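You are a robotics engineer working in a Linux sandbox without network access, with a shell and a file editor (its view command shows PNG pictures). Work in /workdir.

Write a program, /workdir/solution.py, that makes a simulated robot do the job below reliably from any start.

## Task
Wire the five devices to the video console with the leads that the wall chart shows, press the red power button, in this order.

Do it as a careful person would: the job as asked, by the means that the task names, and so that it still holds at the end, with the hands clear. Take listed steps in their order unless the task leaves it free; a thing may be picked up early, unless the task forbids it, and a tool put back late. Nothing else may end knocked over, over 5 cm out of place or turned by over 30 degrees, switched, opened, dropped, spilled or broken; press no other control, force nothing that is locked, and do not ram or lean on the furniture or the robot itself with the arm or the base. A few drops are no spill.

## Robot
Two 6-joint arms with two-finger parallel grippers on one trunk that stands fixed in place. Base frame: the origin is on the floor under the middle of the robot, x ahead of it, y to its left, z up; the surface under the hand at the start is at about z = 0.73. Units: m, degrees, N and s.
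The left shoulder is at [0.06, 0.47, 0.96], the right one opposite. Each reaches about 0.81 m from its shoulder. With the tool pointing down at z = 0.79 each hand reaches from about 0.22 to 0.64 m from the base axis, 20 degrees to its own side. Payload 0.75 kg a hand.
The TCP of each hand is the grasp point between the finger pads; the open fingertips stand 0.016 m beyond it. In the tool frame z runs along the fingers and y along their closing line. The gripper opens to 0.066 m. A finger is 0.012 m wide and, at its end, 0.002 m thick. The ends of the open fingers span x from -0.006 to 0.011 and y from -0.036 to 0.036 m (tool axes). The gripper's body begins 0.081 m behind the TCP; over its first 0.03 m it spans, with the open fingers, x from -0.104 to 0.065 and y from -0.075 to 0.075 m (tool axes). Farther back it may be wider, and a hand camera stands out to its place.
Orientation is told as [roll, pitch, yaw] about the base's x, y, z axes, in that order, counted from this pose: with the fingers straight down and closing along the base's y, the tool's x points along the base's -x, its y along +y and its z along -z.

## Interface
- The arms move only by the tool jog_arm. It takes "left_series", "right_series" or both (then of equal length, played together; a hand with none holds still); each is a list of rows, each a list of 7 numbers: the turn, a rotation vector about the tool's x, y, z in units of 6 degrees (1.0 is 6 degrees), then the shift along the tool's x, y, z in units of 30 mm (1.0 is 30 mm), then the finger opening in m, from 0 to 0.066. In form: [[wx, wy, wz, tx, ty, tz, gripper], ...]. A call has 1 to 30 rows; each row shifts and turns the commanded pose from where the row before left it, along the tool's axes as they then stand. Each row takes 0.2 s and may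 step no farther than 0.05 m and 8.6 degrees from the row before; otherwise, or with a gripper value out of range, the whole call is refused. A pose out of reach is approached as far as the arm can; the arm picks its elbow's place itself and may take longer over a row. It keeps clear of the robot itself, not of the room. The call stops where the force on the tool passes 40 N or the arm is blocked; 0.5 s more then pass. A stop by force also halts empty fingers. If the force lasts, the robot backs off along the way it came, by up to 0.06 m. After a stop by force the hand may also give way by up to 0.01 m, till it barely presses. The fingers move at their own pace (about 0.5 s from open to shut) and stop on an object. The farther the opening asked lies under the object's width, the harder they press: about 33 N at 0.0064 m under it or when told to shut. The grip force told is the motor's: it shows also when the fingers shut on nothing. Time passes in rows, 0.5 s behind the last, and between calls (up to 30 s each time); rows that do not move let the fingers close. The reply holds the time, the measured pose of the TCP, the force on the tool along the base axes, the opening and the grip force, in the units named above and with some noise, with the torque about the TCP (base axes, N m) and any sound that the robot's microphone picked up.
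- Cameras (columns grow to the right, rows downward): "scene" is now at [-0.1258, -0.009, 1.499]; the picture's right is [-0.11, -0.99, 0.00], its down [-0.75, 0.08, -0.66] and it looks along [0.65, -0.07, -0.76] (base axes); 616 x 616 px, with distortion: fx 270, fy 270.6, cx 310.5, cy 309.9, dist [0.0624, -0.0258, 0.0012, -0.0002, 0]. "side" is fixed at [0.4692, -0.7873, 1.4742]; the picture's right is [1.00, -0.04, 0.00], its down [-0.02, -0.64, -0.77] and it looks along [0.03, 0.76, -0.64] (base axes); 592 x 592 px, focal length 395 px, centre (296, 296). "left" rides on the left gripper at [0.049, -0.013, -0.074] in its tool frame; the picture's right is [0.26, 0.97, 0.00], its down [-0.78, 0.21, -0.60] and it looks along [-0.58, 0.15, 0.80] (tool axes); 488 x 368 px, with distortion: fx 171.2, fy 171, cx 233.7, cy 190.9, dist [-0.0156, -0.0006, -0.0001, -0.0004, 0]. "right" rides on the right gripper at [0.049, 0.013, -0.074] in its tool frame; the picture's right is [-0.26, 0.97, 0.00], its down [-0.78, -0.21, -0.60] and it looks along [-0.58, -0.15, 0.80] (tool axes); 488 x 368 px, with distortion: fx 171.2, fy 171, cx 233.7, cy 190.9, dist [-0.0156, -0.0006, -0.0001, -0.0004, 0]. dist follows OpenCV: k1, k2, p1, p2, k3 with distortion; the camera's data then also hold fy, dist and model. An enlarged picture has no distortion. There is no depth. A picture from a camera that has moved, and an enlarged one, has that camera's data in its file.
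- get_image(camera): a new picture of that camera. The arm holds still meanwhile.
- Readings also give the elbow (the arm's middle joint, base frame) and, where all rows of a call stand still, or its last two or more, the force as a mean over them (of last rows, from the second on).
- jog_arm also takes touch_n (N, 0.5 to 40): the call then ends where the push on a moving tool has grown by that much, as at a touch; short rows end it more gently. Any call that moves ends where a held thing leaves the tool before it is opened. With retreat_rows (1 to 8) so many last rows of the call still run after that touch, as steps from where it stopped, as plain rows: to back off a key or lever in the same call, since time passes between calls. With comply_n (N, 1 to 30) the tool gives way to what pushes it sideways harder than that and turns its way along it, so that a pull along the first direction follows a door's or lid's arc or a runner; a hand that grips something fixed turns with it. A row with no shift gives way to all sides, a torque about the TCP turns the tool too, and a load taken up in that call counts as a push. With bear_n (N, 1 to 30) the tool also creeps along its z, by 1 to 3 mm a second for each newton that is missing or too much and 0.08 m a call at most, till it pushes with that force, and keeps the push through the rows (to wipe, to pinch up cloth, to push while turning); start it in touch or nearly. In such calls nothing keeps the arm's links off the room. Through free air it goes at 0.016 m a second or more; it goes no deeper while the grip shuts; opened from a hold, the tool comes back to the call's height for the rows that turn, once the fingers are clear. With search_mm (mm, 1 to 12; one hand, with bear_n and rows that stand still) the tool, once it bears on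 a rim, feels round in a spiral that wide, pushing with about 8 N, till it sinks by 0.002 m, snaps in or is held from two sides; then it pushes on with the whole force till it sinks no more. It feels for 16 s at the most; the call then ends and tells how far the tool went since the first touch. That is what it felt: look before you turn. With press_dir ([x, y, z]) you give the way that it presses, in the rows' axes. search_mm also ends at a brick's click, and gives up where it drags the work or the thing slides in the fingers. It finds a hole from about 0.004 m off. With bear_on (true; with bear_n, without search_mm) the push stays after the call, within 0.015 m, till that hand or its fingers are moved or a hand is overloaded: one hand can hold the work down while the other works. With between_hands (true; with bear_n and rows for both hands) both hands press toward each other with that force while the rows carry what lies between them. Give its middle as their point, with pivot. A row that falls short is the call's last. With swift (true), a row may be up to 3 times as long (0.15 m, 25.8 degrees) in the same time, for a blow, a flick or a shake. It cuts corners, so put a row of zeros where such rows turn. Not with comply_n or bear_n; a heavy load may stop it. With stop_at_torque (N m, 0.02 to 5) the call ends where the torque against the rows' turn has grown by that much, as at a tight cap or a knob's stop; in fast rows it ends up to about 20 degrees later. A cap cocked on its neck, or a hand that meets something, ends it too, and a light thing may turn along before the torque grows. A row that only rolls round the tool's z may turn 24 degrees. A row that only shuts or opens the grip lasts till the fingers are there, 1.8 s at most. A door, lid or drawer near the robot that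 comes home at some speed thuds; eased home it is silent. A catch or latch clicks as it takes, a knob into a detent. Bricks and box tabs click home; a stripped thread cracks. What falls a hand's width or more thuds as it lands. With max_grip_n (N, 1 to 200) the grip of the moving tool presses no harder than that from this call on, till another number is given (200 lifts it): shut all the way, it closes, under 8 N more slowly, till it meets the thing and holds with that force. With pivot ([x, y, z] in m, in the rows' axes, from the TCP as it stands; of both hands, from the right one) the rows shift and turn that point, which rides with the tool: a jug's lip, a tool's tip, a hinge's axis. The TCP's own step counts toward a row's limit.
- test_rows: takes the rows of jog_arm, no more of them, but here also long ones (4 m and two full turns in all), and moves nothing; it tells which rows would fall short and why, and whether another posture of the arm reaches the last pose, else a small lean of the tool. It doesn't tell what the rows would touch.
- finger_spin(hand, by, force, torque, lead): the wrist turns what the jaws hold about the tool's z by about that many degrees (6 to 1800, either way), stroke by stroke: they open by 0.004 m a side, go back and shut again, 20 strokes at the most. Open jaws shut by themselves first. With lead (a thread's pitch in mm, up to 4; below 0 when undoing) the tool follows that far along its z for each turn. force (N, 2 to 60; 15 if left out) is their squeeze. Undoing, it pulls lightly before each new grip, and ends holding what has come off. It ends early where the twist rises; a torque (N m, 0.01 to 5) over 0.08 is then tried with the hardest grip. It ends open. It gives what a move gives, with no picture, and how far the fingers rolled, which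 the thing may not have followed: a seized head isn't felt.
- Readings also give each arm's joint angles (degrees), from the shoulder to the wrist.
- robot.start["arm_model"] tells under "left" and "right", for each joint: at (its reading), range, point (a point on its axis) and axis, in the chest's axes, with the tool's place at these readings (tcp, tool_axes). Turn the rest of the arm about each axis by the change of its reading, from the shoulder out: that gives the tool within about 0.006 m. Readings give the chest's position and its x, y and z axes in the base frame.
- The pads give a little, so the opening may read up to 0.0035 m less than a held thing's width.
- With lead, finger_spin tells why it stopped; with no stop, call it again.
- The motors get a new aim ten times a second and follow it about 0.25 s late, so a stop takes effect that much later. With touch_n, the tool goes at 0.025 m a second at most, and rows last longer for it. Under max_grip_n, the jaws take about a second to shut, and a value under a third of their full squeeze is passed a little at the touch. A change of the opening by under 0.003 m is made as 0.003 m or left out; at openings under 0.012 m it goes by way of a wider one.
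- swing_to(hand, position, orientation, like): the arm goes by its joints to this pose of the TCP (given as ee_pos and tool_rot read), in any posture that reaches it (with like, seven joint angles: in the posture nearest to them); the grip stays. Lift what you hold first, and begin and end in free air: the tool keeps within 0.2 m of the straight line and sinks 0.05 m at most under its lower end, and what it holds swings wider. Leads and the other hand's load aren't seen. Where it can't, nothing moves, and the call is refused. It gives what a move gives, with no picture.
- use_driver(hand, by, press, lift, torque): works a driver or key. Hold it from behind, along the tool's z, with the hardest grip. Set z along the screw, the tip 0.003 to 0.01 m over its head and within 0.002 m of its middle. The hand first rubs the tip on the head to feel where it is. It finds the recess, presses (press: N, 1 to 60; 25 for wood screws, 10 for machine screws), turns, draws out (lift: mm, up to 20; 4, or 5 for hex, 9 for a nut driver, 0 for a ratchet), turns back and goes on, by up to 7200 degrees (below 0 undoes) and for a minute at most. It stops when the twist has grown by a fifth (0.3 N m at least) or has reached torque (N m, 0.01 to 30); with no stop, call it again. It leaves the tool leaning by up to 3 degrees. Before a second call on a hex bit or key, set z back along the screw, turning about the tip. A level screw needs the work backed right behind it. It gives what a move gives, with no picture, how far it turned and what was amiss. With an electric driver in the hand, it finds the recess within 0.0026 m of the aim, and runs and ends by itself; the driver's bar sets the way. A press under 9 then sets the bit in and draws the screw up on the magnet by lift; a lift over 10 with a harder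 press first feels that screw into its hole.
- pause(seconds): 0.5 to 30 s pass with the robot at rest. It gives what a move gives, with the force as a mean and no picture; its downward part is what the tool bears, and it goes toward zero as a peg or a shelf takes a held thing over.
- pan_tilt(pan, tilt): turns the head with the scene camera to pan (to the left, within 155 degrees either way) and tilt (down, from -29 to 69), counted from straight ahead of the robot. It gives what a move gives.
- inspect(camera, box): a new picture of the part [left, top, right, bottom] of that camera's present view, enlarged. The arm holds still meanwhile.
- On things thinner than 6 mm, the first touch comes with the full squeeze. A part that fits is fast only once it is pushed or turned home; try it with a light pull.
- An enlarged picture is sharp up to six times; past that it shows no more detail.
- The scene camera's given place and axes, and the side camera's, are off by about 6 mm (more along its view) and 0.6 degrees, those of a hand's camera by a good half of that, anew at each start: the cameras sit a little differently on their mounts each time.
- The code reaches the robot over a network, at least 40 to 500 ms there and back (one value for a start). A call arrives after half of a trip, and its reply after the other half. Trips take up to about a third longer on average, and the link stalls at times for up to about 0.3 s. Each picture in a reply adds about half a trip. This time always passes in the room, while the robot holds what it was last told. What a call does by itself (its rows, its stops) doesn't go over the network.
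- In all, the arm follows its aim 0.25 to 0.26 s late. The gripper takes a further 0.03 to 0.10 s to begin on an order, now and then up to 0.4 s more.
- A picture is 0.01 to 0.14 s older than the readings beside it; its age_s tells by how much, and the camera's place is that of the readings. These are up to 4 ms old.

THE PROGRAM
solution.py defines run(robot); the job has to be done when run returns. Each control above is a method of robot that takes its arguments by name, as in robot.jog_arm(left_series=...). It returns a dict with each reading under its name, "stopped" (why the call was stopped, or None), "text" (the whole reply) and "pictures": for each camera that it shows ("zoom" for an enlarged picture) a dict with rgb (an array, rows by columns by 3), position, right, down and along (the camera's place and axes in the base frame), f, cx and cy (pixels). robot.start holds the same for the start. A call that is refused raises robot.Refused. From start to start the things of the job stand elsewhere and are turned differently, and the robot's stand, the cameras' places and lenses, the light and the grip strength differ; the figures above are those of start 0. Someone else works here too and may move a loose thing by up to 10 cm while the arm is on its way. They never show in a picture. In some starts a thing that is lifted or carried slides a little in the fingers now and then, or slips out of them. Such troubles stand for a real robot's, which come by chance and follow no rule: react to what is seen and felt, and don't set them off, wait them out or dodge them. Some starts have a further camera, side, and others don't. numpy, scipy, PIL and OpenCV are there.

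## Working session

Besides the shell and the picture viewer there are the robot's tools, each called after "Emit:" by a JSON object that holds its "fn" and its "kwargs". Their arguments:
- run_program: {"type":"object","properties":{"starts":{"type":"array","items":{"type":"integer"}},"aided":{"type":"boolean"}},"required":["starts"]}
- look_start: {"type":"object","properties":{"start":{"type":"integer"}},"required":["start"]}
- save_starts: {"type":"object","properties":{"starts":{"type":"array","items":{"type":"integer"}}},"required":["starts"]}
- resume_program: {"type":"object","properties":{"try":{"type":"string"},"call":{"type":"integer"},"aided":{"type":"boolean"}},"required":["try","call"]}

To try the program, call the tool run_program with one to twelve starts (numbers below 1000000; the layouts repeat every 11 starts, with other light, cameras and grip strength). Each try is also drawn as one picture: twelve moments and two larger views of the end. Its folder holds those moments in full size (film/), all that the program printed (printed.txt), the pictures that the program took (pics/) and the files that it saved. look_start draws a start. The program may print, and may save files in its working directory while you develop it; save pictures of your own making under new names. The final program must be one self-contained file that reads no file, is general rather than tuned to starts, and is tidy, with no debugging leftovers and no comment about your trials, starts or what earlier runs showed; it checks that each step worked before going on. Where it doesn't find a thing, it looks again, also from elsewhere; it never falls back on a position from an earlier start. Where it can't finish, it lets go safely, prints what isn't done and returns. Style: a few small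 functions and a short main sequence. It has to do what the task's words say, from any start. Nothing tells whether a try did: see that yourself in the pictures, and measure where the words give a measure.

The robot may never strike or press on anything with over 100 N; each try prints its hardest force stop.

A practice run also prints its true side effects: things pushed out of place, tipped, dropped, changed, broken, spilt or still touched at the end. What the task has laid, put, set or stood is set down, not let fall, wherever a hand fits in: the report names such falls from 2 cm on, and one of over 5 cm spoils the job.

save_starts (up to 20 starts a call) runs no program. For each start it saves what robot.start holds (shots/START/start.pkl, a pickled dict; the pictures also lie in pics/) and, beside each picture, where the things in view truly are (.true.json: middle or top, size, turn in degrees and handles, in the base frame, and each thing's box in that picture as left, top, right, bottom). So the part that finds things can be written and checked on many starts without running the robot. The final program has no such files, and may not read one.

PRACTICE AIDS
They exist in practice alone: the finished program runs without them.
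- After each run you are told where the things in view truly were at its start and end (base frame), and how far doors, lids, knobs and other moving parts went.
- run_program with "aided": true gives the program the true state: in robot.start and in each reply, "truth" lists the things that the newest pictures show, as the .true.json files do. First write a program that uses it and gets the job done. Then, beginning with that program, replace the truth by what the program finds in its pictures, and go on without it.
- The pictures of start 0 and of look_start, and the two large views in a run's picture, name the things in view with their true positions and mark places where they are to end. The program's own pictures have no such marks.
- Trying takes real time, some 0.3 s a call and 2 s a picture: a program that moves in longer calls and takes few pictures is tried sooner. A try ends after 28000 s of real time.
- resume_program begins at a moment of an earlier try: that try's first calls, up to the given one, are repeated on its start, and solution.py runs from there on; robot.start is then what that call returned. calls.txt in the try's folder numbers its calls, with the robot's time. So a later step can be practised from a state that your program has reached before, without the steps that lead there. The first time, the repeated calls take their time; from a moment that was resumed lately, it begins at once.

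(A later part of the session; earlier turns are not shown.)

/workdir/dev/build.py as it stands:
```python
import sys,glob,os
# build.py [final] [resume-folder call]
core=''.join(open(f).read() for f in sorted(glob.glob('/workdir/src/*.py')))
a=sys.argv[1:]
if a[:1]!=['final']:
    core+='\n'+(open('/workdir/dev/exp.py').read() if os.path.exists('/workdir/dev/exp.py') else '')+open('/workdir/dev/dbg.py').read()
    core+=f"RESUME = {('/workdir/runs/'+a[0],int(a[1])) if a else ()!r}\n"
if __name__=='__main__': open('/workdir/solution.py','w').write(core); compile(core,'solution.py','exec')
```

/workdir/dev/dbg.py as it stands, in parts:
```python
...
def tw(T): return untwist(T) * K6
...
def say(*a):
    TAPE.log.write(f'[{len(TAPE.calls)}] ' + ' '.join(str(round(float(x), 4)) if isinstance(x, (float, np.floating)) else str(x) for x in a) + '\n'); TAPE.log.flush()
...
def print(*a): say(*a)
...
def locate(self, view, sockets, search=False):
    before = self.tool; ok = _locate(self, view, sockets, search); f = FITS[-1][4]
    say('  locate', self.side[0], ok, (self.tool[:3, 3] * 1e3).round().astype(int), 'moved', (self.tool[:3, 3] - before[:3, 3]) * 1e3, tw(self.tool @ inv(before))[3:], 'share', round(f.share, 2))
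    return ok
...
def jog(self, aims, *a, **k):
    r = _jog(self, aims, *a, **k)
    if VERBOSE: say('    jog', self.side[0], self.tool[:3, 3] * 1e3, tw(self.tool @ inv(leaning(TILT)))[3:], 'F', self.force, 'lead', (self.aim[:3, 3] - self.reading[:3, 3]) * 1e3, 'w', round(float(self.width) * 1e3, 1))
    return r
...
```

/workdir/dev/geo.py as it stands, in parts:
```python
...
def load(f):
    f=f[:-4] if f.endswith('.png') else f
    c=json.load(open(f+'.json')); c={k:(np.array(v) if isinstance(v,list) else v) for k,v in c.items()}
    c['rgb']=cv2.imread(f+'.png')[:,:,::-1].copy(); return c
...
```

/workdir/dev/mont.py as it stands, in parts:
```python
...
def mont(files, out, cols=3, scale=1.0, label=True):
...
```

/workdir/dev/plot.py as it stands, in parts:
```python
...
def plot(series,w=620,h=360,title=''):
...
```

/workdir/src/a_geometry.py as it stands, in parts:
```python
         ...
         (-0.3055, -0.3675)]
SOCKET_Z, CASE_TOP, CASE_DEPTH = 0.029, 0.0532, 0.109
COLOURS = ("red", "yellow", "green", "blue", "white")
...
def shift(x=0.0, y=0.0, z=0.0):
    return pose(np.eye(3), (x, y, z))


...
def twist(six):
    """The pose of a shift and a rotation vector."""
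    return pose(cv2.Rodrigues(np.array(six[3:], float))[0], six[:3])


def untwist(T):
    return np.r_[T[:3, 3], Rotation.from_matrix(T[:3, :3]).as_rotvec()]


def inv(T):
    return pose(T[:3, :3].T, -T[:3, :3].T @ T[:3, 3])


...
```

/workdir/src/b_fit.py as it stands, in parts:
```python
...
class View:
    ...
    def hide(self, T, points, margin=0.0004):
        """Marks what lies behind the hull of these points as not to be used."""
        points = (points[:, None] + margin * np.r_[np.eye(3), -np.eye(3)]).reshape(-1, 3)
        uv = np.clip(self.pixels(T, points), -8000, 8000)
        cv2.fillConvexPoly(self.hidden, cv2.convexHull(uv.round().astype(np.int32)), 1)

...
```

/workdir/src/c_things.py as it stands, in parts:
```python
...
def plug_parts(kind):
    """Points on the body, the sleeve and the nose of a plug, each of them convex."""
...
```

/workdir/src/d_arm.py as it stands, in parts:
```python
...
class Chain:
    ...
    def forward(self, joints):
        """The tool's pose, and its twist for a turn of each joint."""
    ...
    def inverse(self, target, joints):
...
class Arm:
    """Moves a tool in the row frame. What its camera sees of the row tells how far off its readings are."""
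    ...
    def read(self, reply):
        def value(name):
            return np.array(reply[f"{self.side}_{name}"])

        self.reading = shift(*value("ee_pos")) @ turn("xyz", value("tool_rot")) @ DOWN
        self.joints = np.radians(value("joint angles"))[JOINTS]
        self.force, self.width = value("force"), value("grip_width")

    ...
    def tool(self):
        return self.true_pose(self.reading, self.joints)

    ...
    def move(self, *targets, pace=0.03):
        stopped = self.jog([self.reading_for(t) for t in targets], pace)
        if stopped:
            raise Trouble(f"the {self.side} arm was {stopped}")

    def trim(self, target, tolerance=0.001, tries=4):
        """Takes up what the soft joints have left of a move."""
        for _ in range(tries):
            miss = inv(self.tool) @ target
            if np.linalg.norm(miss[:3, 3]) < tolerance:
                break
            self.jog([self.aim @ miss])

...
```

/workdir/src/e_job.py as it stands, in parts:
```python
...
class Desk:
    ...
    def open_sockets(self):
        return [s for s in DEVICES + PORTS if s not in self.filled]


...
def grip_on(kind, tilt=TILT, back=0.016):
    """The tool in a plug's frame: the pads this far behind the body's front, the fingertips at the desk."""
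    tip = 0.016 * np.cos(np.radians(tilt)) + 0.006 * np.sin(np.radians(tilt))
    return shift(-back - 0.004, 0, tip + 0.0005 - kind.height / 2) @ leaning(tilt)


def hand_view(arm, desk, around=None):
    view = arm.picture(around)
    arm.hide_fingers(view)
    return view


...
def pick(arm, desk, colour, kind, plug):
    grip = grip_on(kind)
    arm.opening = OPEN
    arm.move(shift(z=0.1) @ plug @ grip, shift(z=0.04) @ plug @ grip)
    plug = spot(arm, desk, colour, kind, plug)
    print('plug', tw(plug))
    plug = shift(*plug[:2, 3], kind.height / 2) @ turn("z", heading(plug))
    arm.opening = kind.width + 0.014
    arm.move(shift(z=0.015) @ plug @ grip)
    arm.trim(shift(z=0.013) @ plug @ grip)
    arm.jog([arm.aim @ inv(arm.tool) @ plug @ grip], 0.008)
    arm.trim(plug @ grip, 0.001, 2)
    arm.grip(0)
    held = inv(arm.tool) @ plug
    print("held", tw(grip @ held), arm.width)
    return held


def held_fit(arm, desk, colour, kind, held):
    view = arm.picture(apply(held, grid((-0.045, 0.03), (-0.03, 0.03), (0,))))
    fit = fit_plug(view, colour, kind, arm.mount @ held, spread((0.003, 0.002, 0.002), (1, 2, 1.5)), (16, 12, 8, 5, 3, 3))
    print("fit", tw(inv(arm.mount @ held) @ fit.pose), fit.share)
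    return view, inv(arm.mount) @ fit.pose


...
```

View /workdir/tmp/a.png

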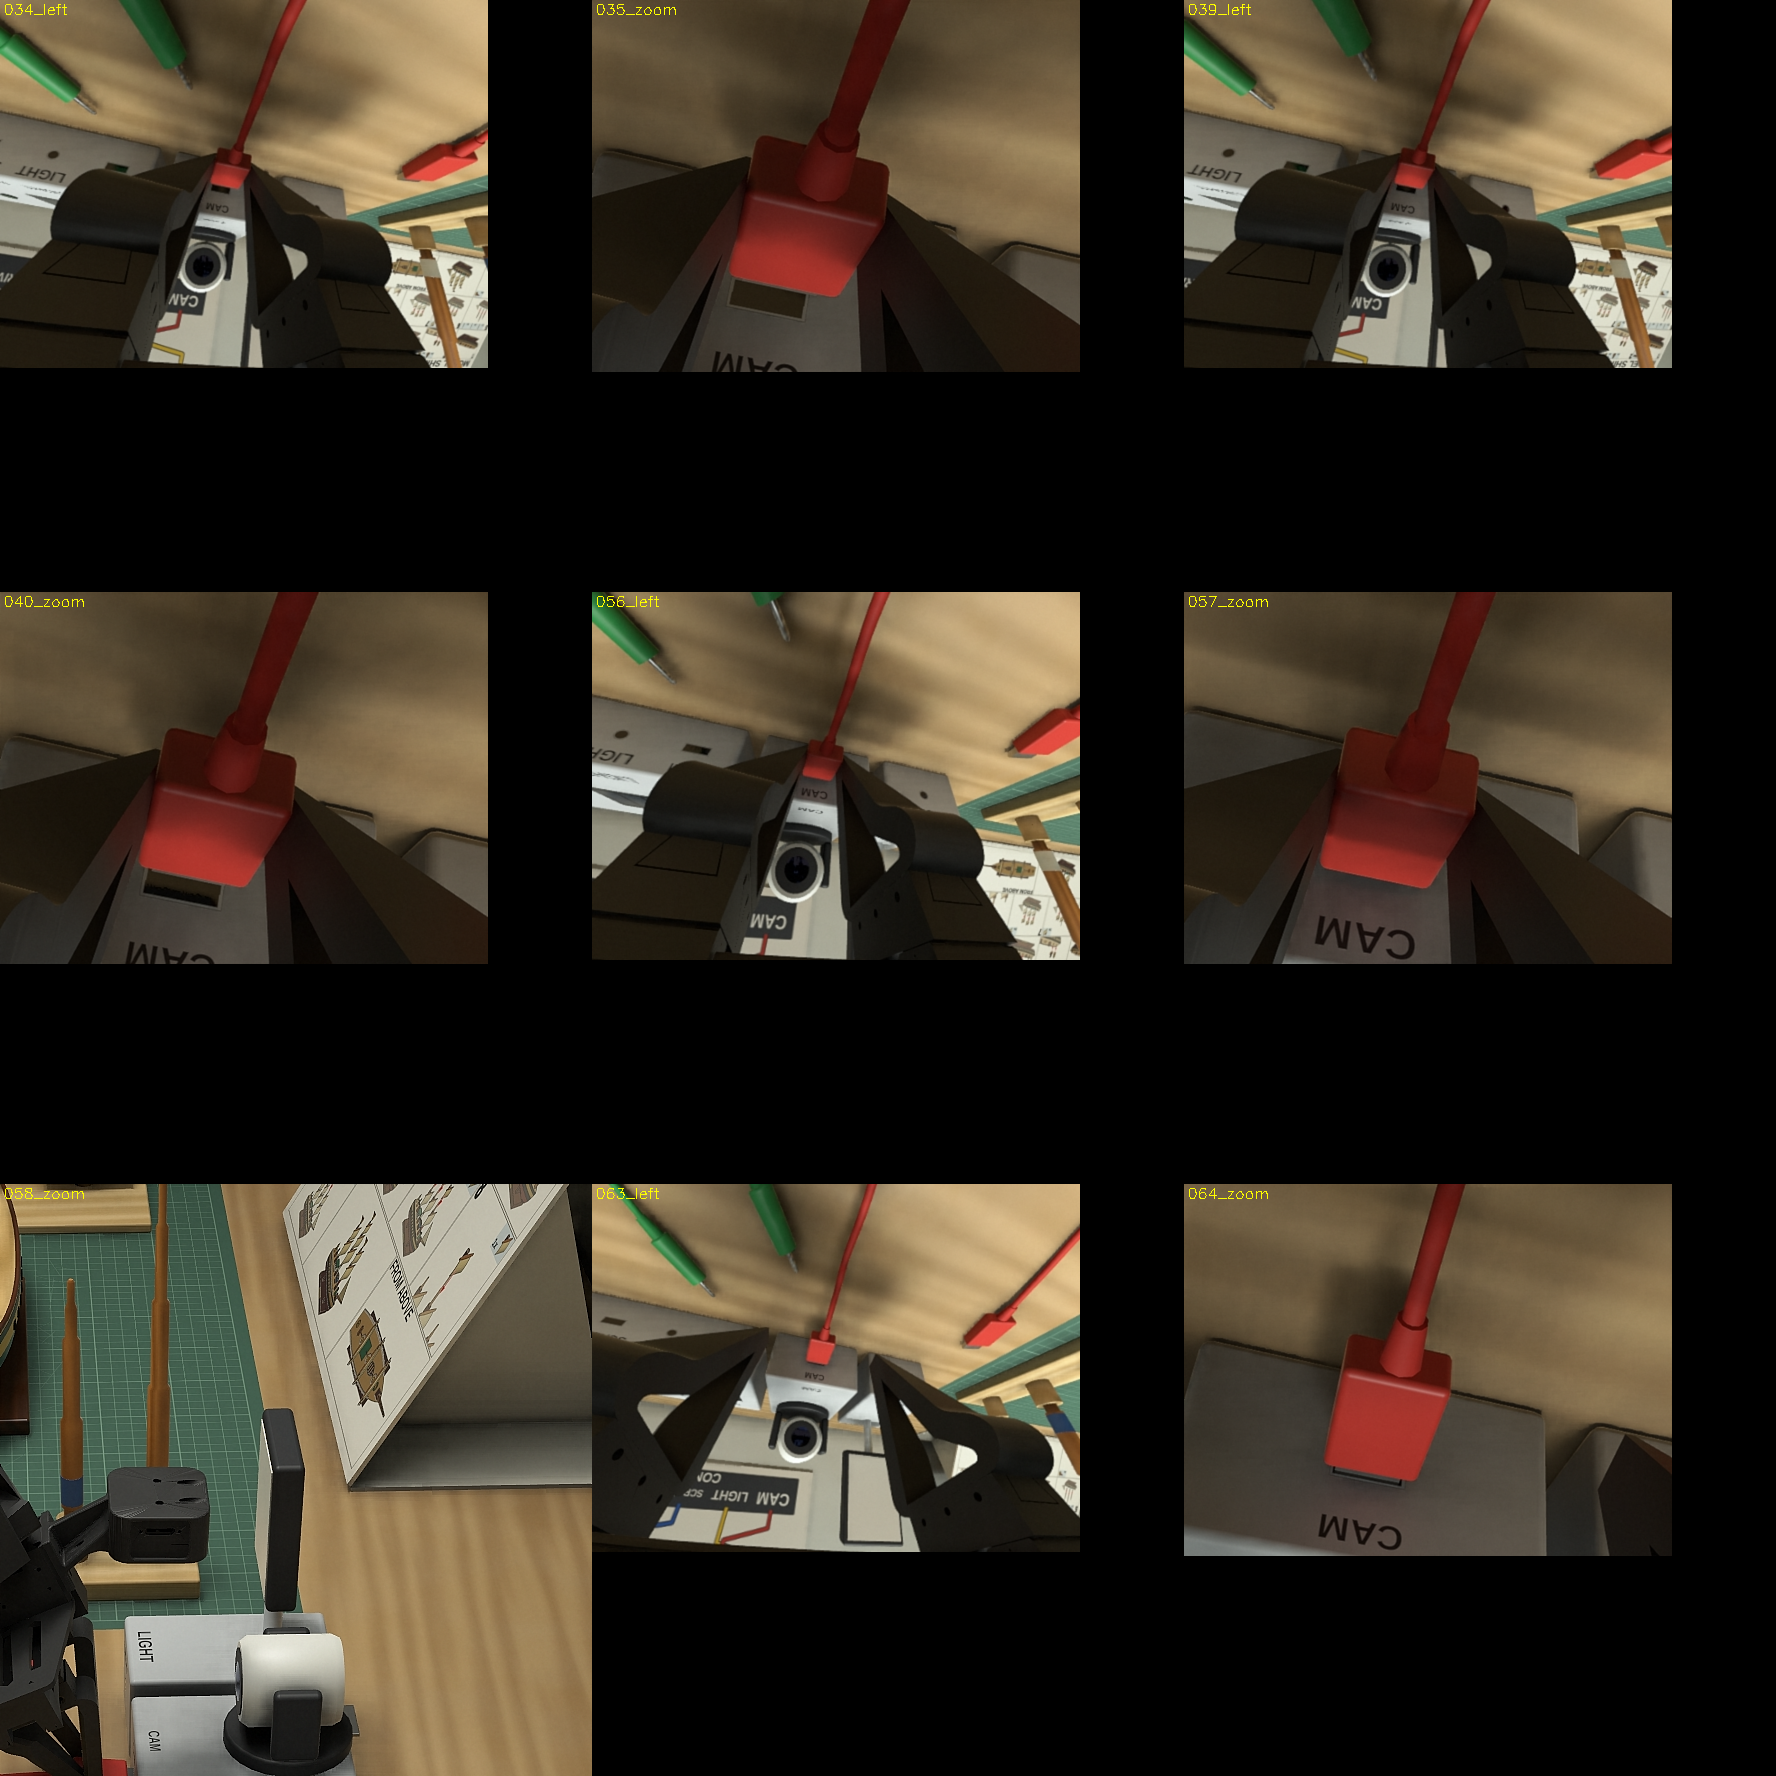

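```bash
cd /workdir && sed -i 's/SOCKET_Z, CASE_TOP, CASE_DEPTH = 0.029, 0.0532, 0.109/SOCKET_Z, CASE_TOP, CASE_DEPTH = 0.026, 0.0502, 0.109/' src/a_geometry.py && cat > dev/k1.py <<'E'
import sys,pickle; sys.path.insert(0,'dev'); 
runs=sys.argv[1:]; sys.argv=['x']
import build; exec(build.core)
def series(run,side):
    t=pickle.load(open(f'runs/{run}/tape.pkl','rb'))
    class R: start=t['start']
    arm=Arm(R,side); aim=arm.reading; out=[]
    for n,(name,kw,r,_) in enumerate(t['calls']):
        if name!='jog_arm' or side+'_series' not in kw or isinstance(r,str): continue
        for row in kw[side+'_series']:
            aim=aim@twist(np.r_[np.array(row[3:6])*.03,np.radians(np.array(row[:3])*6)])
        arm.read(r)
        if r['stopped']: aim=arm.reading; continue
        q=arm.chain.inverse(arm.reading,arm.joints); qa=arm.chain.inverse(aim,q); T,J=arm.chain.forward(q)
        F=np.array(r.get(side+'_mean force',r[side+'_force'])); M=np.array(r[side+'_ft_torque'])
        out.append((n+1,q,qa-q,J.T@np.r_[T[:3,:3].T@F,T[:3,:3].T@M],F))
    return out
if __name__=='__main__':
  for run in runs:
    S=series(run,'left'); p=S[0][1]
    for n,q,l,tau,F in S:
        print(n,'dq',np.degrees(q-p),'lead',np.degrees(l),'tau',tau); p=q
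    L=np.array([s[2] for s in S]); Tq=np.array([s[3] for s in S])
    for j in range(6): print(j,np.polyfit(L[3:,j],Tq[3:,j],1),np.corrcoef(L[3:,j],Tq[3:,j])[0,1])
  t=pickle.load(open(f'runs/{run}/tape.pkl','rb')); print({k:v for k,v in t['calls'][40][2].items() if k.startswith('left')}); print(t['start']['arm_model']['left'])
E
python3 dev/k1.py 009_start0
```

```text
Traceback (most recent call last):
  File "/workdir/dev/k1.py", line 22, in <module>
    print(n,'dq',np.degrees(q-p),'lead',np.degrees(l),'tau',tau); p=q
    ~~~~~^^^^^^^^^^^^^^^^^^^^^^^^^^^^^^^^^^^^^^^^^^^^^^^^^^^^^^^
  File "<string>", line 782, in print
  File "<string>", line 780, in say
AttributeError: 'NoneType' object has no attribute 'log'
```

```bash
cd /workdir && sed -i "s/sys.argv=\['x'\]/sys.argv=['x','final']/; s/^import build; exec(build.core)/import build; exec(build.core); np.set_printoptions(precision=2, suppress=True, linewidth=220, floatmode='fixed', sign=' ')/" dev/k1.py && python3 dev/k1.py 009_start0
```

```text
1 dq [ 0.00  0.00  0.00  0.00  0.00  0.00] lead [ 1.16  0.19 -0.64 -1.58  0.57  1.51] tau [-0.02 -0.00 -0.37 -0.02 -0.22  0.02]
9 dq [ 30.22  42.40 -36.40  10.56  21.87  26.11] lead [ 0.48  0.92 -1.39 -0.35  0.71  0.63] tau [-0.01  0.03  0.50 -0.01  0.32 -0.03]
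11 dq [  5.48  13.94  -3.85 -14.37 -17.84  12.59] lead [ 0.22  0.61 -0.39 -0.38 -0.30  0.13] tau [-0.15  0.23  0.79  0.01  0.48 -0.01]
13 dq [ -6.60  -6.27  25.23 -27.17 -24.89  18.51] lead [-0.21 -0.82  0.68 -1.13  0.01  0.95] tau [ 0.12  0.22 -0.45 -0.05 -0.28 -0.01]
15 dq [ -9.80  15.96 -11.10  -6.45  -0.18  15.44] lead [ 0.15  0.69 -0.00 -1.34 -0.02  1.32] tau [-0.14  0.04  0.49  0.03  0.26 -0.03]
18 dq [ 0.39  3.98 -0.97 -3.51 -1.37  4.70] lead [ 0.31  0.18  0.29 -1.23 -0.08  1.03] tau [-0.24 -0.08  0.41  0.08  0.29  0.04]
19 dq [ 0.10  0.47  0.07 -0.83 -0.18  0.67] lead [ 0.52  0.21  0.43 -1.89 -0.10  1.72] tau [-0.19 -0.23  0.39  0.02  0.28 -0.02]
20 dq [ 0.18  0.17 -0.13 -1.19 -0.38  1.44] lead [ 0.56  0.06  0.72 -1.39  0.25  1.00] tau [-0.18 -0.16  0.16 -0.03  0.15 -0.03]
21 dq [ 0.05 -0.02  0.05  0.29  0.28 -0.36] lead [ 0.54 -0.09  0.97 -1.20  0.29  0.67] tau [-0.08 -0.31 -0.31 -0.06 -0.04  0.01]
22 dq [ 0.08  0.03  0.44 -0.10  0.01 -0.35] lead [ 0.45 -0.26  0.78 -0.94  0.32  0.71] tau [-0.14 -0.10 -0.44 -0.06 -0.15  0.03]
23 dq [ 0.27  0.89  0.04 -1.68 -0.16  2.22] lead [ 0.07  0.63  0.25 -1.27 -0.44  1.13] tau [-0.12 -2.32  0.66  0.04  0.78 -0.05]
24 dq [-0.06  0.03 -0.04  0.09 -0.25 -0.13] lead [-0.24  1.48 -0.25 -1.80 -0.94  1.77] tau [-0.01 -6.19  1.94  0.12  2.24 -0.20]
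26 dq [ 0.17  0.01 -0.02 -0.13  0.11  0.25] lead [-0.02  0.01  0.00 -0.05  0.35  0.11] tau [-0.13 -0.74 -0.04  0.04  0.24  0.06]
28 dq [  3.01  -0.40  -5.77   7.33  -2.40 -19.03] lead [ 0.20  0.36 -0.24 -0.64  0.19  0.76] tau [-0.18  0.19  0.65  0.09  0.33  0.02]
31 dq [-0.14  1.01 -1.54  0.69  0.44 -1.17] lead [-0.11  0.33 -0.56  0.25  0.57 -0.19] tau [-0.07  0.16  0.69  0.12  0.29  0.03]
32 dq [-0.25  0.07 -0.56  1.58  0.63 -1.51] lead [-0.10  0.28 -0.32 -0.42  0.33  0.45] tau [-0.08  0.05  0.64  0.08  0.29  0.00]
35 dq [-0.29  0.03 -0.22  0.51 -0.09 -0.76] lead [-0.10  0.30 -0.40 -0.34  0.23  0.30] tau [-0.08  0.06  0.64  0.11  0.32  0.03]
36 dq [-0.03  0.01 -0.05  0.07 -0.04 -0.01] lead [-0.04  0.36 -0.49 -0.24  0.24  0.17] tau [ 0.10 -0.09  0.54  0.07  0.23 -0.01]
37 dq [-0.01  0.02 -0.06  0.06  0.03 -0.07] lead [ 0.02  0.40 -0.51 -0.20  0.21  0.10] tau [-0.03 -0.06  0.54  0.06  0.30 -0.02]
38 dq [ 0.04  0.14 -0.10  0.03 -0.26 -0.24] lead [ 0.05  0.31 -0.45 -0.17  0.45  0.26] tau [-0.02  0.02  0.54  0.09  0.24  0.02]
39 dq [ 0.03  0.04 -0.11 -0.03  0.41  0.11] lead [ 0.06  0.18 -0.26 -0.11  0.27  0.31] tau [-0.19 -0.01  0.59  0.05  0.33  0.00]
40 dq [-0.01  0.01 -0.08  0.10 -0.01 -0.21] lead [-0.07  0.30 -0.47 -0.00  0.32  0.17] tau [-0.17  0.04  0.50  0.09  0.29  0.04]
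41 dq [-0.01 -0.01 -0.33  0.47  0.10 -0.62] lead [-0.20  0.46 -0.44 -0.26  0.27  0.44] tau [-0.18 -0.13  0.41  0.08  0.24  0.05]
42 dq [-0.03  0.08 -0.20  0.17  0.02 -0.30] lead [-0.31  0.51 -0.53 -0.22  0.29  0.38] tau [ 0.17  0.01  0.63  0.07  0.26 -0.03]
43 dq [-0.12  0.14 -0.26  0.17  0.03 -0.29] lead [-0.32  0.52 -0.58 -0.18  0.31  0.32] tau [-0.25  0.29  0.81  0.13  0.35  0.03]
44 dq [-0.06  0.11 -0.25  0.21  0.03 -0.37] lead [-0.39  0.56 -0.63 -0.17  0.33  0.33] tau [ 0.10  0.12  0.88  0.13  0.35 -0.00]
45 dq [-0.05  0.17 -0.17  0.43 -0.03 -0.51] lead [-0.48  0.54 -0.76 -0.39  0.41  0.48] tau [ 0.55  0.26  1.55  0.28  0.56 -0.01]
50 dq [ -2.06   1.31  -6.18  16.06   6.20 -16.50] lead [ 0.01 -0.00  0.04  0.23  0.12 -0.26] tau [-0.07 -0.16  0.14 -0.00  0.14 -0.00]
51 dq [ 2.72 -5.83  5.58 -0.30  1.70  2.40] lead [ 0.02 -1.13  0.77  0.14 -0.05 -0.01] tau [ 0.10 -0.09 -0.75 -0.07 -0.45 -0.01]
52 dq [ 0.03 -0.17  0.32 -0.10 -0.13  0.15] lead [-0.01 -0.96  0.45  0.24  0.08 -0.16] tau [ 0.14  0.10 -0.70 -0.09 -0.44 -0.02]
0 [-19.30  -0.04] -0.5461742420121886
1 [-67.27  -0.10] -0.4899662532627328
2 [-48.88   0.36] -0.7417018046019414
3 [ 1.09  0.06] 0.150493774388612
4 [-53.38   0.42] -0.5883180254493584
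5 [-2.76  0.02] -0.5356426690757906
{'left_ee_pos': [0.4955, 0.1818, 0.7716], 'left_tool_rot': [-0.3, -29.9, 3.2], 'left_force': [-1.1, 1.0, -0.1], 'left_mean force': [-1.32, 1.21, 0.8], 'left_ft_torque': [-0.05, -0.02, 0.03], 'left_grip_width': 0.0189, 'left_grip_force': 32.7, 'left_joint angles': [41.0, 38.6, 0.0, 96.5, -44.0, 29.6, 80.0], 'left_elbow': [0.2361, 0.316, 1.157], "left joints allow a turn about the tool's z of": [250.0, -90.0]}
{'at': [60.97, 21.3, 0.0, 57.51, 0.02, 102.44, 60.74], 'range': [[-175.0, 175.0], [-104.0, 70.0], [0.0, 0.0], [2.0, 178.0], [-175.0, 175.0], [-105.0, 126.0], [-175.0, 175.0]], 'point': [[0.06, 0.47, -0.0481], [0.06, 0.47, 0.0], [0.06, 0.47, 0.0], [0.1398, 0.3262, 0.2579], [0.235, 0.1546, 0.2967], [0.2826, 0.0689, 0.3161], [0.2814, 0.0708, 0.2114]], 'axis': [[0.0, 0.0, -1.0], [0.8744, 0.4852, 0.0], [0.0, 0.0, 0.0], [0.8744, 0.4852, 0.0], [-0.476, 0.8578, -0.194], [0.8744, 0.4851, -0.0004], [0.011, -0.0189, 0.9998]], 'slides': [False, False, False, False, False, False, False], 'tcp': [0.2805, 0.0726, 0.1164], 'tool_axes': [[-0.9999, 0.0033, 0.0102], [0.0035, 0.9998, 0.0189], [-0.0102, 0.0189, -0.9998]]}
```

```bash
cd /workdir && python3 - <<'E'
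import re
s=open('src/e_job.py').read()
s=s.replace("tip = 0.016 * np.cos(np.radians(tilt)) + 0.006 * np.sin(np.radians(tilt))","tip = 0.016 * np.cos(np.radians(tilt)) + 0.011 * np.sin(np.radians(tilt))")
s=s.replace("    arm.trim(plug @ grip, 0.001, 2)\n","")
open('src/e_job.py','w').write(s)
E
cat > dev/exp.py <<'E'
def tip(arm,held,kind,socket):
    T=inv(shift(0,socket.y,SOCKET_Z))@arm.tool@held@shift(kind.nose); return tw(T)
def full_look(arm,desk,colour,kind,held):
    view = hand_view(arm, desk); [view.hide(arm.mount @ held, part) for part in plug_parts(kind)]
    arm.locate(view, desk.open_sockets())
    return held_fit(arm, desk, colour, kind, held)[1]
def experiment(arm, desk, colour, kind, held, socket):
    global VERBOSE
    VERBOSE=False
    mouth = shift(-kind.nose, socket.y, SOCKET_Z)
    arm.move(shift(-.03,0,.015)@mouth@inv(held))
    q=arm.chain.inverse(arm.aim,arm.joints)
    step=np.radians([.12,.15,.15,.2,.15,.2])*[1,1,-1,1,1,-1]
    for way,n in ((1,10),(-1,18),(1,14)):
        for k in range(n):
            q=q+way*step; arm.jog([arm.chain.forward(q)[0]],still=3)
        for k in range(3): arm.jog([],still=5)
    say('push')
    arm.move(shift(-.015,0.012,.0)@mouth@inv(held)); arm.move(shift(-.003,0.012,0)@mouth@inv(held))
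    d=held[:3,0]
    for k in range(16):
        arm.jog([arm.aim@shift(*d*.0015)],still=3); say(tip(arm,held,kind,socket),arm.force)
        if k in(1,8): full_look(arm,desk,colour,kind,held)
        if np.linalg.norm(arm.force)>26: break
    full_look(arm,desk,colour,kind,held)
    for k in range(8):
        arm.jog([arm.aim@shift(*d*-.003)],still=3); say(tip(arm,held,kind,socket),arm.force)
    full_look(arm,desk,colour,kind,held)
E
python3 dev/build.py
```

```text
(no output)
```

Emit:
{"fn": "run_program", "kwargs": {"starts": [0]}}

```text
start 0: the program ran to its end; ended at 153 s after 119 calls; force stops 0; side effects: live red lead b is still touched; picture: runs/010_start0/film.png
truly, at the start (base frame, m): yellow lead middle [0.317, -0.094, 0.732]; yellow plug middle [0.415, -0.008, 0.736], turned -64.0 degrees; yellow plug middle [0.446, -0.073, 0.736], turned -64.0 degrees; red lead middle [0.35, 0.24, 0.732]; red plug middle [0.462, 0.307, 0.735], turned -75.0 degrees; red plug middle [0.48, 0.237, 0.735], turned -75.0 degrees; green lead middle [0.345, 0.039, 0.732]; green plug middle [0.437, 0.134, 0.736], turned -59.0 degrees; green plug middle [0.473, 0.072, 0.736], turned -59.0 degrees; blue lead middle [0.295, -0.353, 0.732]; blue plug middle [0.398, -0.274, 0.735], turned -68.0 degrees; blue plug middle [0.424, -0.34, 0.735], turned -68.0 degrees; white lead middle [0.289, -0.223, 0.732]; white plug middle [0.382, -0.133, 0.735], turned -62.0 degrees; white plug middle [0.416, -0.196, 0.735], turned -62.0 degrees; red power button middle [0.591, -0.063, 0.789], slid to -0.0 (shut 0.0, open 0.003)
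truly, at the end (base frame, m): yellow lead middle [0.317, -0.094, 0.732]; yellow plug middle [0.415, -0.008, 0.736], turned -64.0 degrees; yellow plug middle [0.446, -0.073, 0.736], turned -64.0 degrees; red lead middle [0.359, 0.223, 0.735]; red plug middle [0.462, 0.307, 0.735], turned -75.0 degrees; red plug middle [0.497, 0.188, 0.749], turned -90.0 degrees; green lead middle [0.345, 0.039, 0.732]; green plug middle [0.437, 0.134, 0.736], turned -59.0 degrees; green plug middle [0.473, 0.072, 0.736], turned -59.0 degrees; blue lead middle [0.295, -0.353, 0.732]; blue plug middle [0.398, -0.274, 0.735], turned -68.0 degrees; blue plug middle [0.424, -0.34, 0.735], turned -68.0 degrees; white lead middle [0.289, -0.223, 0.732]; white plug middle [0.382, -0.133, 0.735], turned -62.0 degrees; white plug middle [0.416, -0.196, 0.735], turned -62.0 degrees; red power button middle [0.591, -0.063, 0.789], slid to -0.0 (shut 0.0, open 0.003)
truly, parts that move: red power button slides from 0 (shut) to 3 (open) mm: -0 at the start, -0 to -0 on the way, -0 at the end
```

```bash
cd /workdir && grep -v jog runs/010_start0/log.txt | cut -c1-150; cat dev/plot.py; cat > dev/k2.py <<'E'
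import sys; sys.path.insert(0,'dev'); sys.argv=['x']
from k1 import *
S=series('010_start0','left')
q0=[s for s in S if s[0]>=38][0][1]
for n,q,l,tau,F in S:
    if n>=37 and (n%2==0): print(n,'q',np.degrees(q-q0),'lead',np.degrees(l),'tau',tau)
E
python3 dev/k2.py
```

```text
[14]   locate l True [-202  161  254] moved [-11.44  -3.64  14.71] [-0.29 -0.55 -2.42] share 0.96
[14]   locate l True [-156   95  175] moved [-3.96 -0.36 -3.38] [ 0.54 -0.29 -0.44] share 0.94
[14]   locate l True [-128  189  128] moved [-2.22  0.34 -0.12] [ 0.05  0.40 -0.45] share 0.98
[16]   locate l True [-50 229  62] moved [ 0.71  2.66 -2.04] [-0.06 -0.17 -0.01] share 0.98
[16] near [(array([ 0.00,  0.00]), 0)]
[17] plug [-30.45 233.17   3.31   0.01  -0.02  14.81]
[24] held [ 1.59  0.95 -4.97  0.26  0.16 -0.10] 0.0186
[25] fit [ 0.17 -0.57 -1.54  0.58  0.41  0.38] 0.7463
[27]   locate l True [-44 167  47] moved [ 0.36  0.04 -0.21] [-0.06 -0.21 -0.24] share 0.94
[28] fit [-0.36 -0.01  0.25  0.00 -0.13  0.14] 0.8409
[28]   locate l True [-44 167  47] moved [ 0.04  0.09  0.03] [ 0.01 -0.06 -0.04] share 0.9
[31]   locate l True [-37 168  46] moved [-0.07  0.04 -0.06] [ 0.01 -0.08  0.02] share 0.99
[32] fit [ 0.14  0.03 -0.06 -0.08 -0.14  0.01] 0.8421
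[32]   locate l True [-37 168  46] moved [ 0.03  0.07  0.02] [ 0.00 -0.02 -0.02] share 1.0
[85] push
[88] [-4.19  8.29  1.29 -0.52  0.27  0.13] [-1.60  1.60  0.70]
[89] [-2.54  7.33  1.36 -0.60  0.16  0.08] [-1.80  1.60 -0.60]
[90]   locate l True [-33 176  48] moved [-0.10  0.03 -0.18] [ 0.02 -0.02  0.01] share 0.99
[91] fit [ 0.08 -0.01 -0.04 -0.03 -0.10 -0.06] 0.8284
[92] [-1.81  7.78  0.59 -0.58  0.13  0.09] [-1.30  1.30  1.20]
[93] [-0.20  7.70  0.89 -0.58  0.13  0.09] [-1.20  1.10  0.50]
[94] [ 0.99  7.51  0.75 -0.58  0.22  0.10] [-3.40  1.60  1.00]
[95] [ 1.25  7.38 -0.73 -0.50  0.33  0.15] [-4.20  1.70  1.40]
[96] [ 1.22  7.34 -0.86 -0.50  0.42  0.05] [-4.90  1.50  1.30]
[97] [ 0.98  7.07 -1.65 -0.42  0.62  0.01] [-7.00  2.20  1.80]
[98] [ 1.09  6.89 -2.06 -0.33  0.62 -0.04] [-8.40  2.60  1.40]
[99]   locate l True [-29 175  45] moved [-0.00  0.01  0.02] [-0.02 -0.02  0.00] share 1.0
[100] fit [ 0.12 -0.02 -0.02 -0.20 -0.22 -0.12] 0.8284
[101] [ 1.17  6.30 -2.88 -0.35  0.69 -0.04] [-9.50  3.00  3.50]
[102] [ 0.97  5.84 -4.43 -0.28  0.99 -0.08] [-12.60   3.10   2.90]
[103] [ 1.05  5.17 -5.48 -0.19  1.09 -0.13] [-13.80   2.90   4.90]
[104] [ 1.08  4.70 -6.29 -0.11  1.28 -0.18] [-14.70   4.30   5.00]
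[105] [ 1.26  4.22 -7.04 -0.03  1.38 -0.22] [-15.90   4.30   4.50]
[106] [ 1.10  3.27 -8.66  0.14  1.59 -0.12] [-17.60   4.80   5.60]
[107] [ 1.04  2.98 -9.05  0.22  1.78 -0.17] [-17.40   4.90   4.30]
[108]   locate l True [-29 171  38] moved [ 0.07  0.09  0.10] [-0.01 -0.01  0.01] share 0.99
[109] fit [-0.06  0.04  0.13 -0.11 -0.16  0.14] 0.812
[110] [ 1.11  2.98 -9.06  0.21  1.78 -0.17] [-13.50   2.20   2.90]
[111] [ 1.09  2.99 -9.02  0.22  1.49 -0.07] [-10.90   1.20   2.20]
[112] [ 1.11  2.85 -9.23  0.14  1.30 -0.23] [-7.70 -0.50  1.20]
[113] [ 1.13  2.84 -9.91  0.06  1.01 -0.49] [-3.20 -2.10 -0.50]
[114] [ 1.18  6.00 -9.52  0.06  0.83 -0.29] [ 1.60 -2.80 -2.60]
[115] [-0.21  8.83 -9.81  0.14  0.75 -0.05] [ 1.20 -1.90 -1.70]
[116] [-1.51 10.31 -9.01  0.14  0.76  0.14] [ 1.90 -1.20 -1.90]
[117] [-3.73 12.92 -9.22  0.13  0.78  0.44] [ 2.40 -1.10 -0.60]
[118]   locate l True [-34 181  38] moved [-0.01  0.03 -0.05] [-0.00 -0.01 -0.01] share 0.98
[119] fit [-0.07  0.03  0.14 -0.08 -0.26  0.16] 0.8195
import numpy as np, cv2
def plot(series,w=620,h=360,title=''):
    im=np.full((h,w,3),255,np.uint8); X=np.concatenate([s[0] for s in series]); Y=np.concatenate([s[1] for s in series])
    x0,x1,y0,y1=X.min(),X.max(),Y.min(),Y.max()
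    f=lambda x,y:(int(50+(x-x0)/(x1-x0+1e-9)*(w-60)),int(h-25-(y-y0)/(y1-y0+1e-9)*(h-45)))
    for t in np.linspace(0,1,6):
        y=y0+t*(y1-y0); cv2.line(im,f(x0,y),f(x1,y),(225,225,225)); cv2.putText(im,'%.2f'%y,(2,f(x0,y)[1]),0,.4,(0,0,0))
        x=x0+t*(x1-x0); cv2.line(im,f(x,y0),f(x,y1),(225,225,225)); cv2.putText(im,'%.2f'%x,(f(x,y0)[0]-25,h-8),0,.4,(0,0,0))
    for s,col in zip(series,[(200,0,0),(0,140,0),(0,0,220),(150,0,150),(0,150,150),(0,0,0)]):
        p=[f(x,y) for x,y in zip(*s)]
        for a,b in zip(p,p[1:]): cv2.line(im,a,b,col,1,cv2.LINE_AA)
        for a in p: cv2.circle(im,a,2,col,-1)
    cv2.putText(im,title,(60,14),0,.5,(0,0,0)); return im
38 q [ 0.00  0.00  0.00  0.00  0.00  0.00] lead [ 0.21 -0.39 -0.10 -0.57  0.28  0.30] tau [-0.19  0.23  0.21 -0.00  0.09 -0.02]
40 q [ 0.08 -0.06 -0.08  0.55  0.17 -0.45] lead [ 0.37 -0.03 -0.31 -0.72  0.41  0.35] tau [-0.22  0.35  0.68  0.04  0.29 -0.04]
42 q [ 0.52  0.03 -0.71  1.00  1.07 -0.81] lead [ 0.17  0.18  0.01 -0.76 -0.19  0.31] tau [-0.26  0.15  0.71  0.03  0.41 -0.02]
44 q [ 0.61  0.01 -0.69  1.04  0.98 -0.85] lead [ 0.32  0.50 -0.30 -0.40  0.20 -0.05] tau [-0.27 -0.10  0.41  0.01  0.30 -0.01]
46 q [ 0.65  0.06 -0.76  1.07  0.96 -0.94] lead [ 0.29  0.46 -0.24 -0.43  0.22  0.04] tau [-0.11 -0.05  0.31  0.05  0.17  0.01]
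48 q [ 0.66  0.07 -0.78  1.11  0.88 -0.97] lead [ 0.15  0.29 -0.07 -0.67  0.15  0.27] tau [-0.21  0.09  0.66  0.08  0.37  0.02]
50 q [ 0.68  0.10 -0.85  1.15  0.92 -0.99] lead [-0.11 -0.04  0.31 -1.11 -0.18  0.69] tau [-0.14  0.21  0.39  0.05  0.18  0.03]
52 q [ 0.67  0.13 -0.90  0.80  0.84 -0.62] lead [-0.34 -0.37  0.65 -1.16 -0.41  0.72] tau [-0.09  0.25  0.25  0.05  0.10  0.03]
54 q [ 0.53  0.09 -0.53 -0.01  0.05 -0.03] lead [-0.44 -0.62  0.58 -0.76  0.09  0.53] tau [ 0.17  0.19 -0.39 -0.06 -0.25 -0.03]
56 q [ 0.28  0.04 -0.12 -0.40 -0.40  0.65] lead [-0.43 -0.87  0.47 -0.76  0.23  0.25] tau [ 0.12  0.30 -0.41 -0.03 -0.25  0.00]
58 q [ 0.14  0.03 -0.08 -0.46 -0.39  0.76] lead [-0.53 -1.17  0.73 -1.11 -0.07  0.54] tau [ 0.34  0.45 -0.18  0.01 -0.28 -0.02]
60 q [-0.30 -0.45  0.34 -0.89 -0.75  1.16] lead [-0.33 -0.99  0.62 -1.08 -0.01  0.54] tau [ 0.28  0.36 -0.42  0.01 -0.33  0.02]
62 q [-0.45 -0.54  0.36 -0.77 -0.78  0.90] lead [-0.41 -1.19  0.89 -1.59 -0.29  1.20] tau [ 0.34  0.46 -0.29 -0.04 -0.32 -0.04]
64 q [-0.65 -0.95  0.95 -1.51 -1.39  1.51] lead [-0.46 -1.09  0.60 -1.26  0.02  0.99] tau [ 0.42  0.57 -0.15 -0.00 -0.28 -0.03]
66 q [-0.79 -1.13  1.15 -2.38 -1.52  2.49] lead [-0.44 -1.06  0.55 -0.59  0.01  0.21] tau [ 0.19  0.25 -0.53 -0.03 -0.32  0.02]
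68 q [-0.82 -1.19  1.20 -2.35 -1.53  2.44] lead [-0.41 -0.99  0.50 -0.61  0.01  0.26] tau [ 0.20  0.37 -0.37 -0.04 -0.27 -0.03]
70 q [-0.82 -1.24  1.23 -1.74 -1.33  1.99] lead [-0.17 -0.65  0.18 -0.82  0.12  0.31] tau [ 0.03  0.51  0.25  0.01 -0.03 -0.04]
72 q [-0.80 -1.25  1.22 -1.93 -1.32  2.17] lead [ 0.05 -0.34 -0.12 -0.24  0.40 -0.27] tau [-0.12  0.15 -0.01  0.01 -0.03  0.03]
74 q [-0.81 -1.28  1.10 -1.09 -1.18  1.21] lead [ 0.31 -0.01 -0.30 -0.67  0.57  0.29] tau [-0.04  0.14  0.50  0.09  0.17  0.02]
76 q [-0.56 -1.20  0.52 -0.54 -0.55  0.51] lead [ 0.30  0.21 -0.02 -0.83  0.23  0.58] tau [-0.15 -0.17  0.40  0.00  0.25 -0.03]
78 q [-0.27 -1.12  0.22  0.44 -0.04 -0.41] lead [ 0.25  0.43 -0.02 -1.41  0.02  1.11] tau [-0.32  0.08  0.65  0.04  0.35  0.00]
80 q [-0.14 -0.74  0.09  0.33 -0.09 -0.37] lead [ 0.36  0.35 -0.18 -0.89  0.37  0.67] tau [-0.23  0.02  0.55  0.04  0.33 -0.01]
82 q [ 0.06 -0.43 -0.19  0.22  0.14 -0.35] lead [ 0.39  0.34 -0.20 -0.38  0.44  0.25] tau [-0.24 -0.01  0.62  0.07  0.32  0.00]
84 q [ 0.11 -0.39 -0.25  0.03  0.17 -0.16] lead [ 0.34  0.30 -0.15 -0.20  0.42  0.06] tau [-0.22  0.02  0.56  0.04  0.28 -0.02]
86 q [-2.89  1.17 -0.74 -1.65 -2.53 -0.26] lead [ 0.08  0.29  0.36 -1.37 -0.13  1.15] tau [-0.02 -0.14  0.32  0.05  0.21  0.00]
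88 q [-3.59  2.53 -3.17  0.41 -2.15 -3.03] lead [-0.38  0.24  0.02 -1.05 -0.05  0.31] tau [-0.06  0.05  0.68  0.13  0.31  0.03]
92 q [-3.75  2.87 -3.65  0.47 -2.24 -3.27] lead [-0.49  0.20 -0.11 -0.63  0.13 -0.20] tau [ 0.02 -0.06  0.59  0.09  0.29  0.02]
94 q [-3.98  3.16 -4.35  1.28 -2.01 -4.31] lead [-0.53  0.21 -0.01 -0.96  0.01  0.09] tau [ 0.04  0.09  0.70  0.08  0.29 -0.01]
96 q [-4.02  3.43 -4.62  1.67 -1.95 -4.77] lead [-0.75  0.23 -0.36 -0.88  0.05 -0.20] tau [ 0.31  0.38  1.52  0.23  0.58 -0.00]
98 q [-3.98  3.66 -4.88  2.09 -1.75 -5.29] lead [-1.04  0.31 -0.72 -0.82 -0.03 -0.42] tau [ 1.12  0.08  2.20  0.47  0.80  0.02]
102 q [-3.96  4.08 -5.37  2.96 -1.55 -6.13] lead [-1.32  0.19 -0.86 -1.21 -0.11 -0.33] tau [ 1.54  0.34  3.17  0.69  1.17  0.06]
104 q [-3.91  4.49 -5.89  3.65 -1.25 -6.89] lead [-1.62  0.10 -0.97 -1.42 -0.28 -0.31] tau [ 2.40  0.30  4.08  0.90  1.46  0.04]
106 q [-3.76  5.03 -6.57  4.23 -0.75 -7.39] lead [-2.03 -0.13 -0.93 -1.52 -0.65 -0.55] tau [ 2.62  0.49  5.08  1.17  1.96  0.12]
110 q [-3.75  5.15 -6.81  4.73 -0.55 -7.94] lead [-1.90 -0.41 -0.38 -2.26 -0.91  0.37] tau [ 2.82  0.77  4.19  1.16  1.49  0.17]
112 q [-3.64  5.12 -6.41  3.34 -1.01 -6.53] lead [-1.51 -1.00  0.50 -1.83 -0.70  0.45] tau [ 2.10  0.26  2.03  0.66  0.59  0.05]
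114 q [-3.87  4.84 -5.46  1.63 -1.85 -5.03] lead [-0.76 -1.32  0.79 -1.08 -0.10  0.44] tau [ 0.76  0.38 -0.48  0.04 -0.46 -0.01]
116 q [-3.93  4.24 -4.29  0.55 -2.05 -3.61] lead [-0.17 -1.32  0.83 -0.95 -0.11  0.51] tau [ 0.07  0.39 -0.54 -0.06 -0.32 -0.01]
```

```bash
cd /workdir && cat > dev/k2.py <<'E'
import sys; sys.path.insert(0,'dev'); sys.argv=['x']
from k1 import *
from plot import plot; from mont import mont
S=[s for s in series('010_start0','left') if 34<=s[0]<=85]
q=np.degrees(np.array([s[1] for s in S])); l=np.degrees(np.array([s[2] for s in S])); c=q+l; n=np.array([s[0] for s in S])
ims=[plot([(n,c[:,j]-c[0,j]),(n,q[:,j]-c[0,j])],title=f'joint {j}') for j in range(6)]
t=pickle.load(open('runs/010_start0/tape.pkl','rb'))
class R: start=t['start']
arm=Arm(R,'left'); T0=arm.chain.forward(S[0][1])[0]
C=np.array([untwist(arm.chain.forward(s[1]+s[2])[0]@inv(T0)@shift(*T0[:3,3]))*[1e3,1e3,1e3,57.3,57.3,57.3] for s in S]); Q=np.array([untwist(arm.chain.forward(s[1])[0]@inv(T0)@shift(*T0[:3,3]))*[1e3,1e3,1e3,57.3,57.3,57.3] for s in S])
ims+=[plot([(n,C[:,j]-C[0,j]),(n,Q[:,j]-C[0,j])],title=f'cart {j}') for j in range(6)]
mont(ims,'tmp/a.png',3)
E
python3 dev/k2.py
```

```text
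(no output)
```

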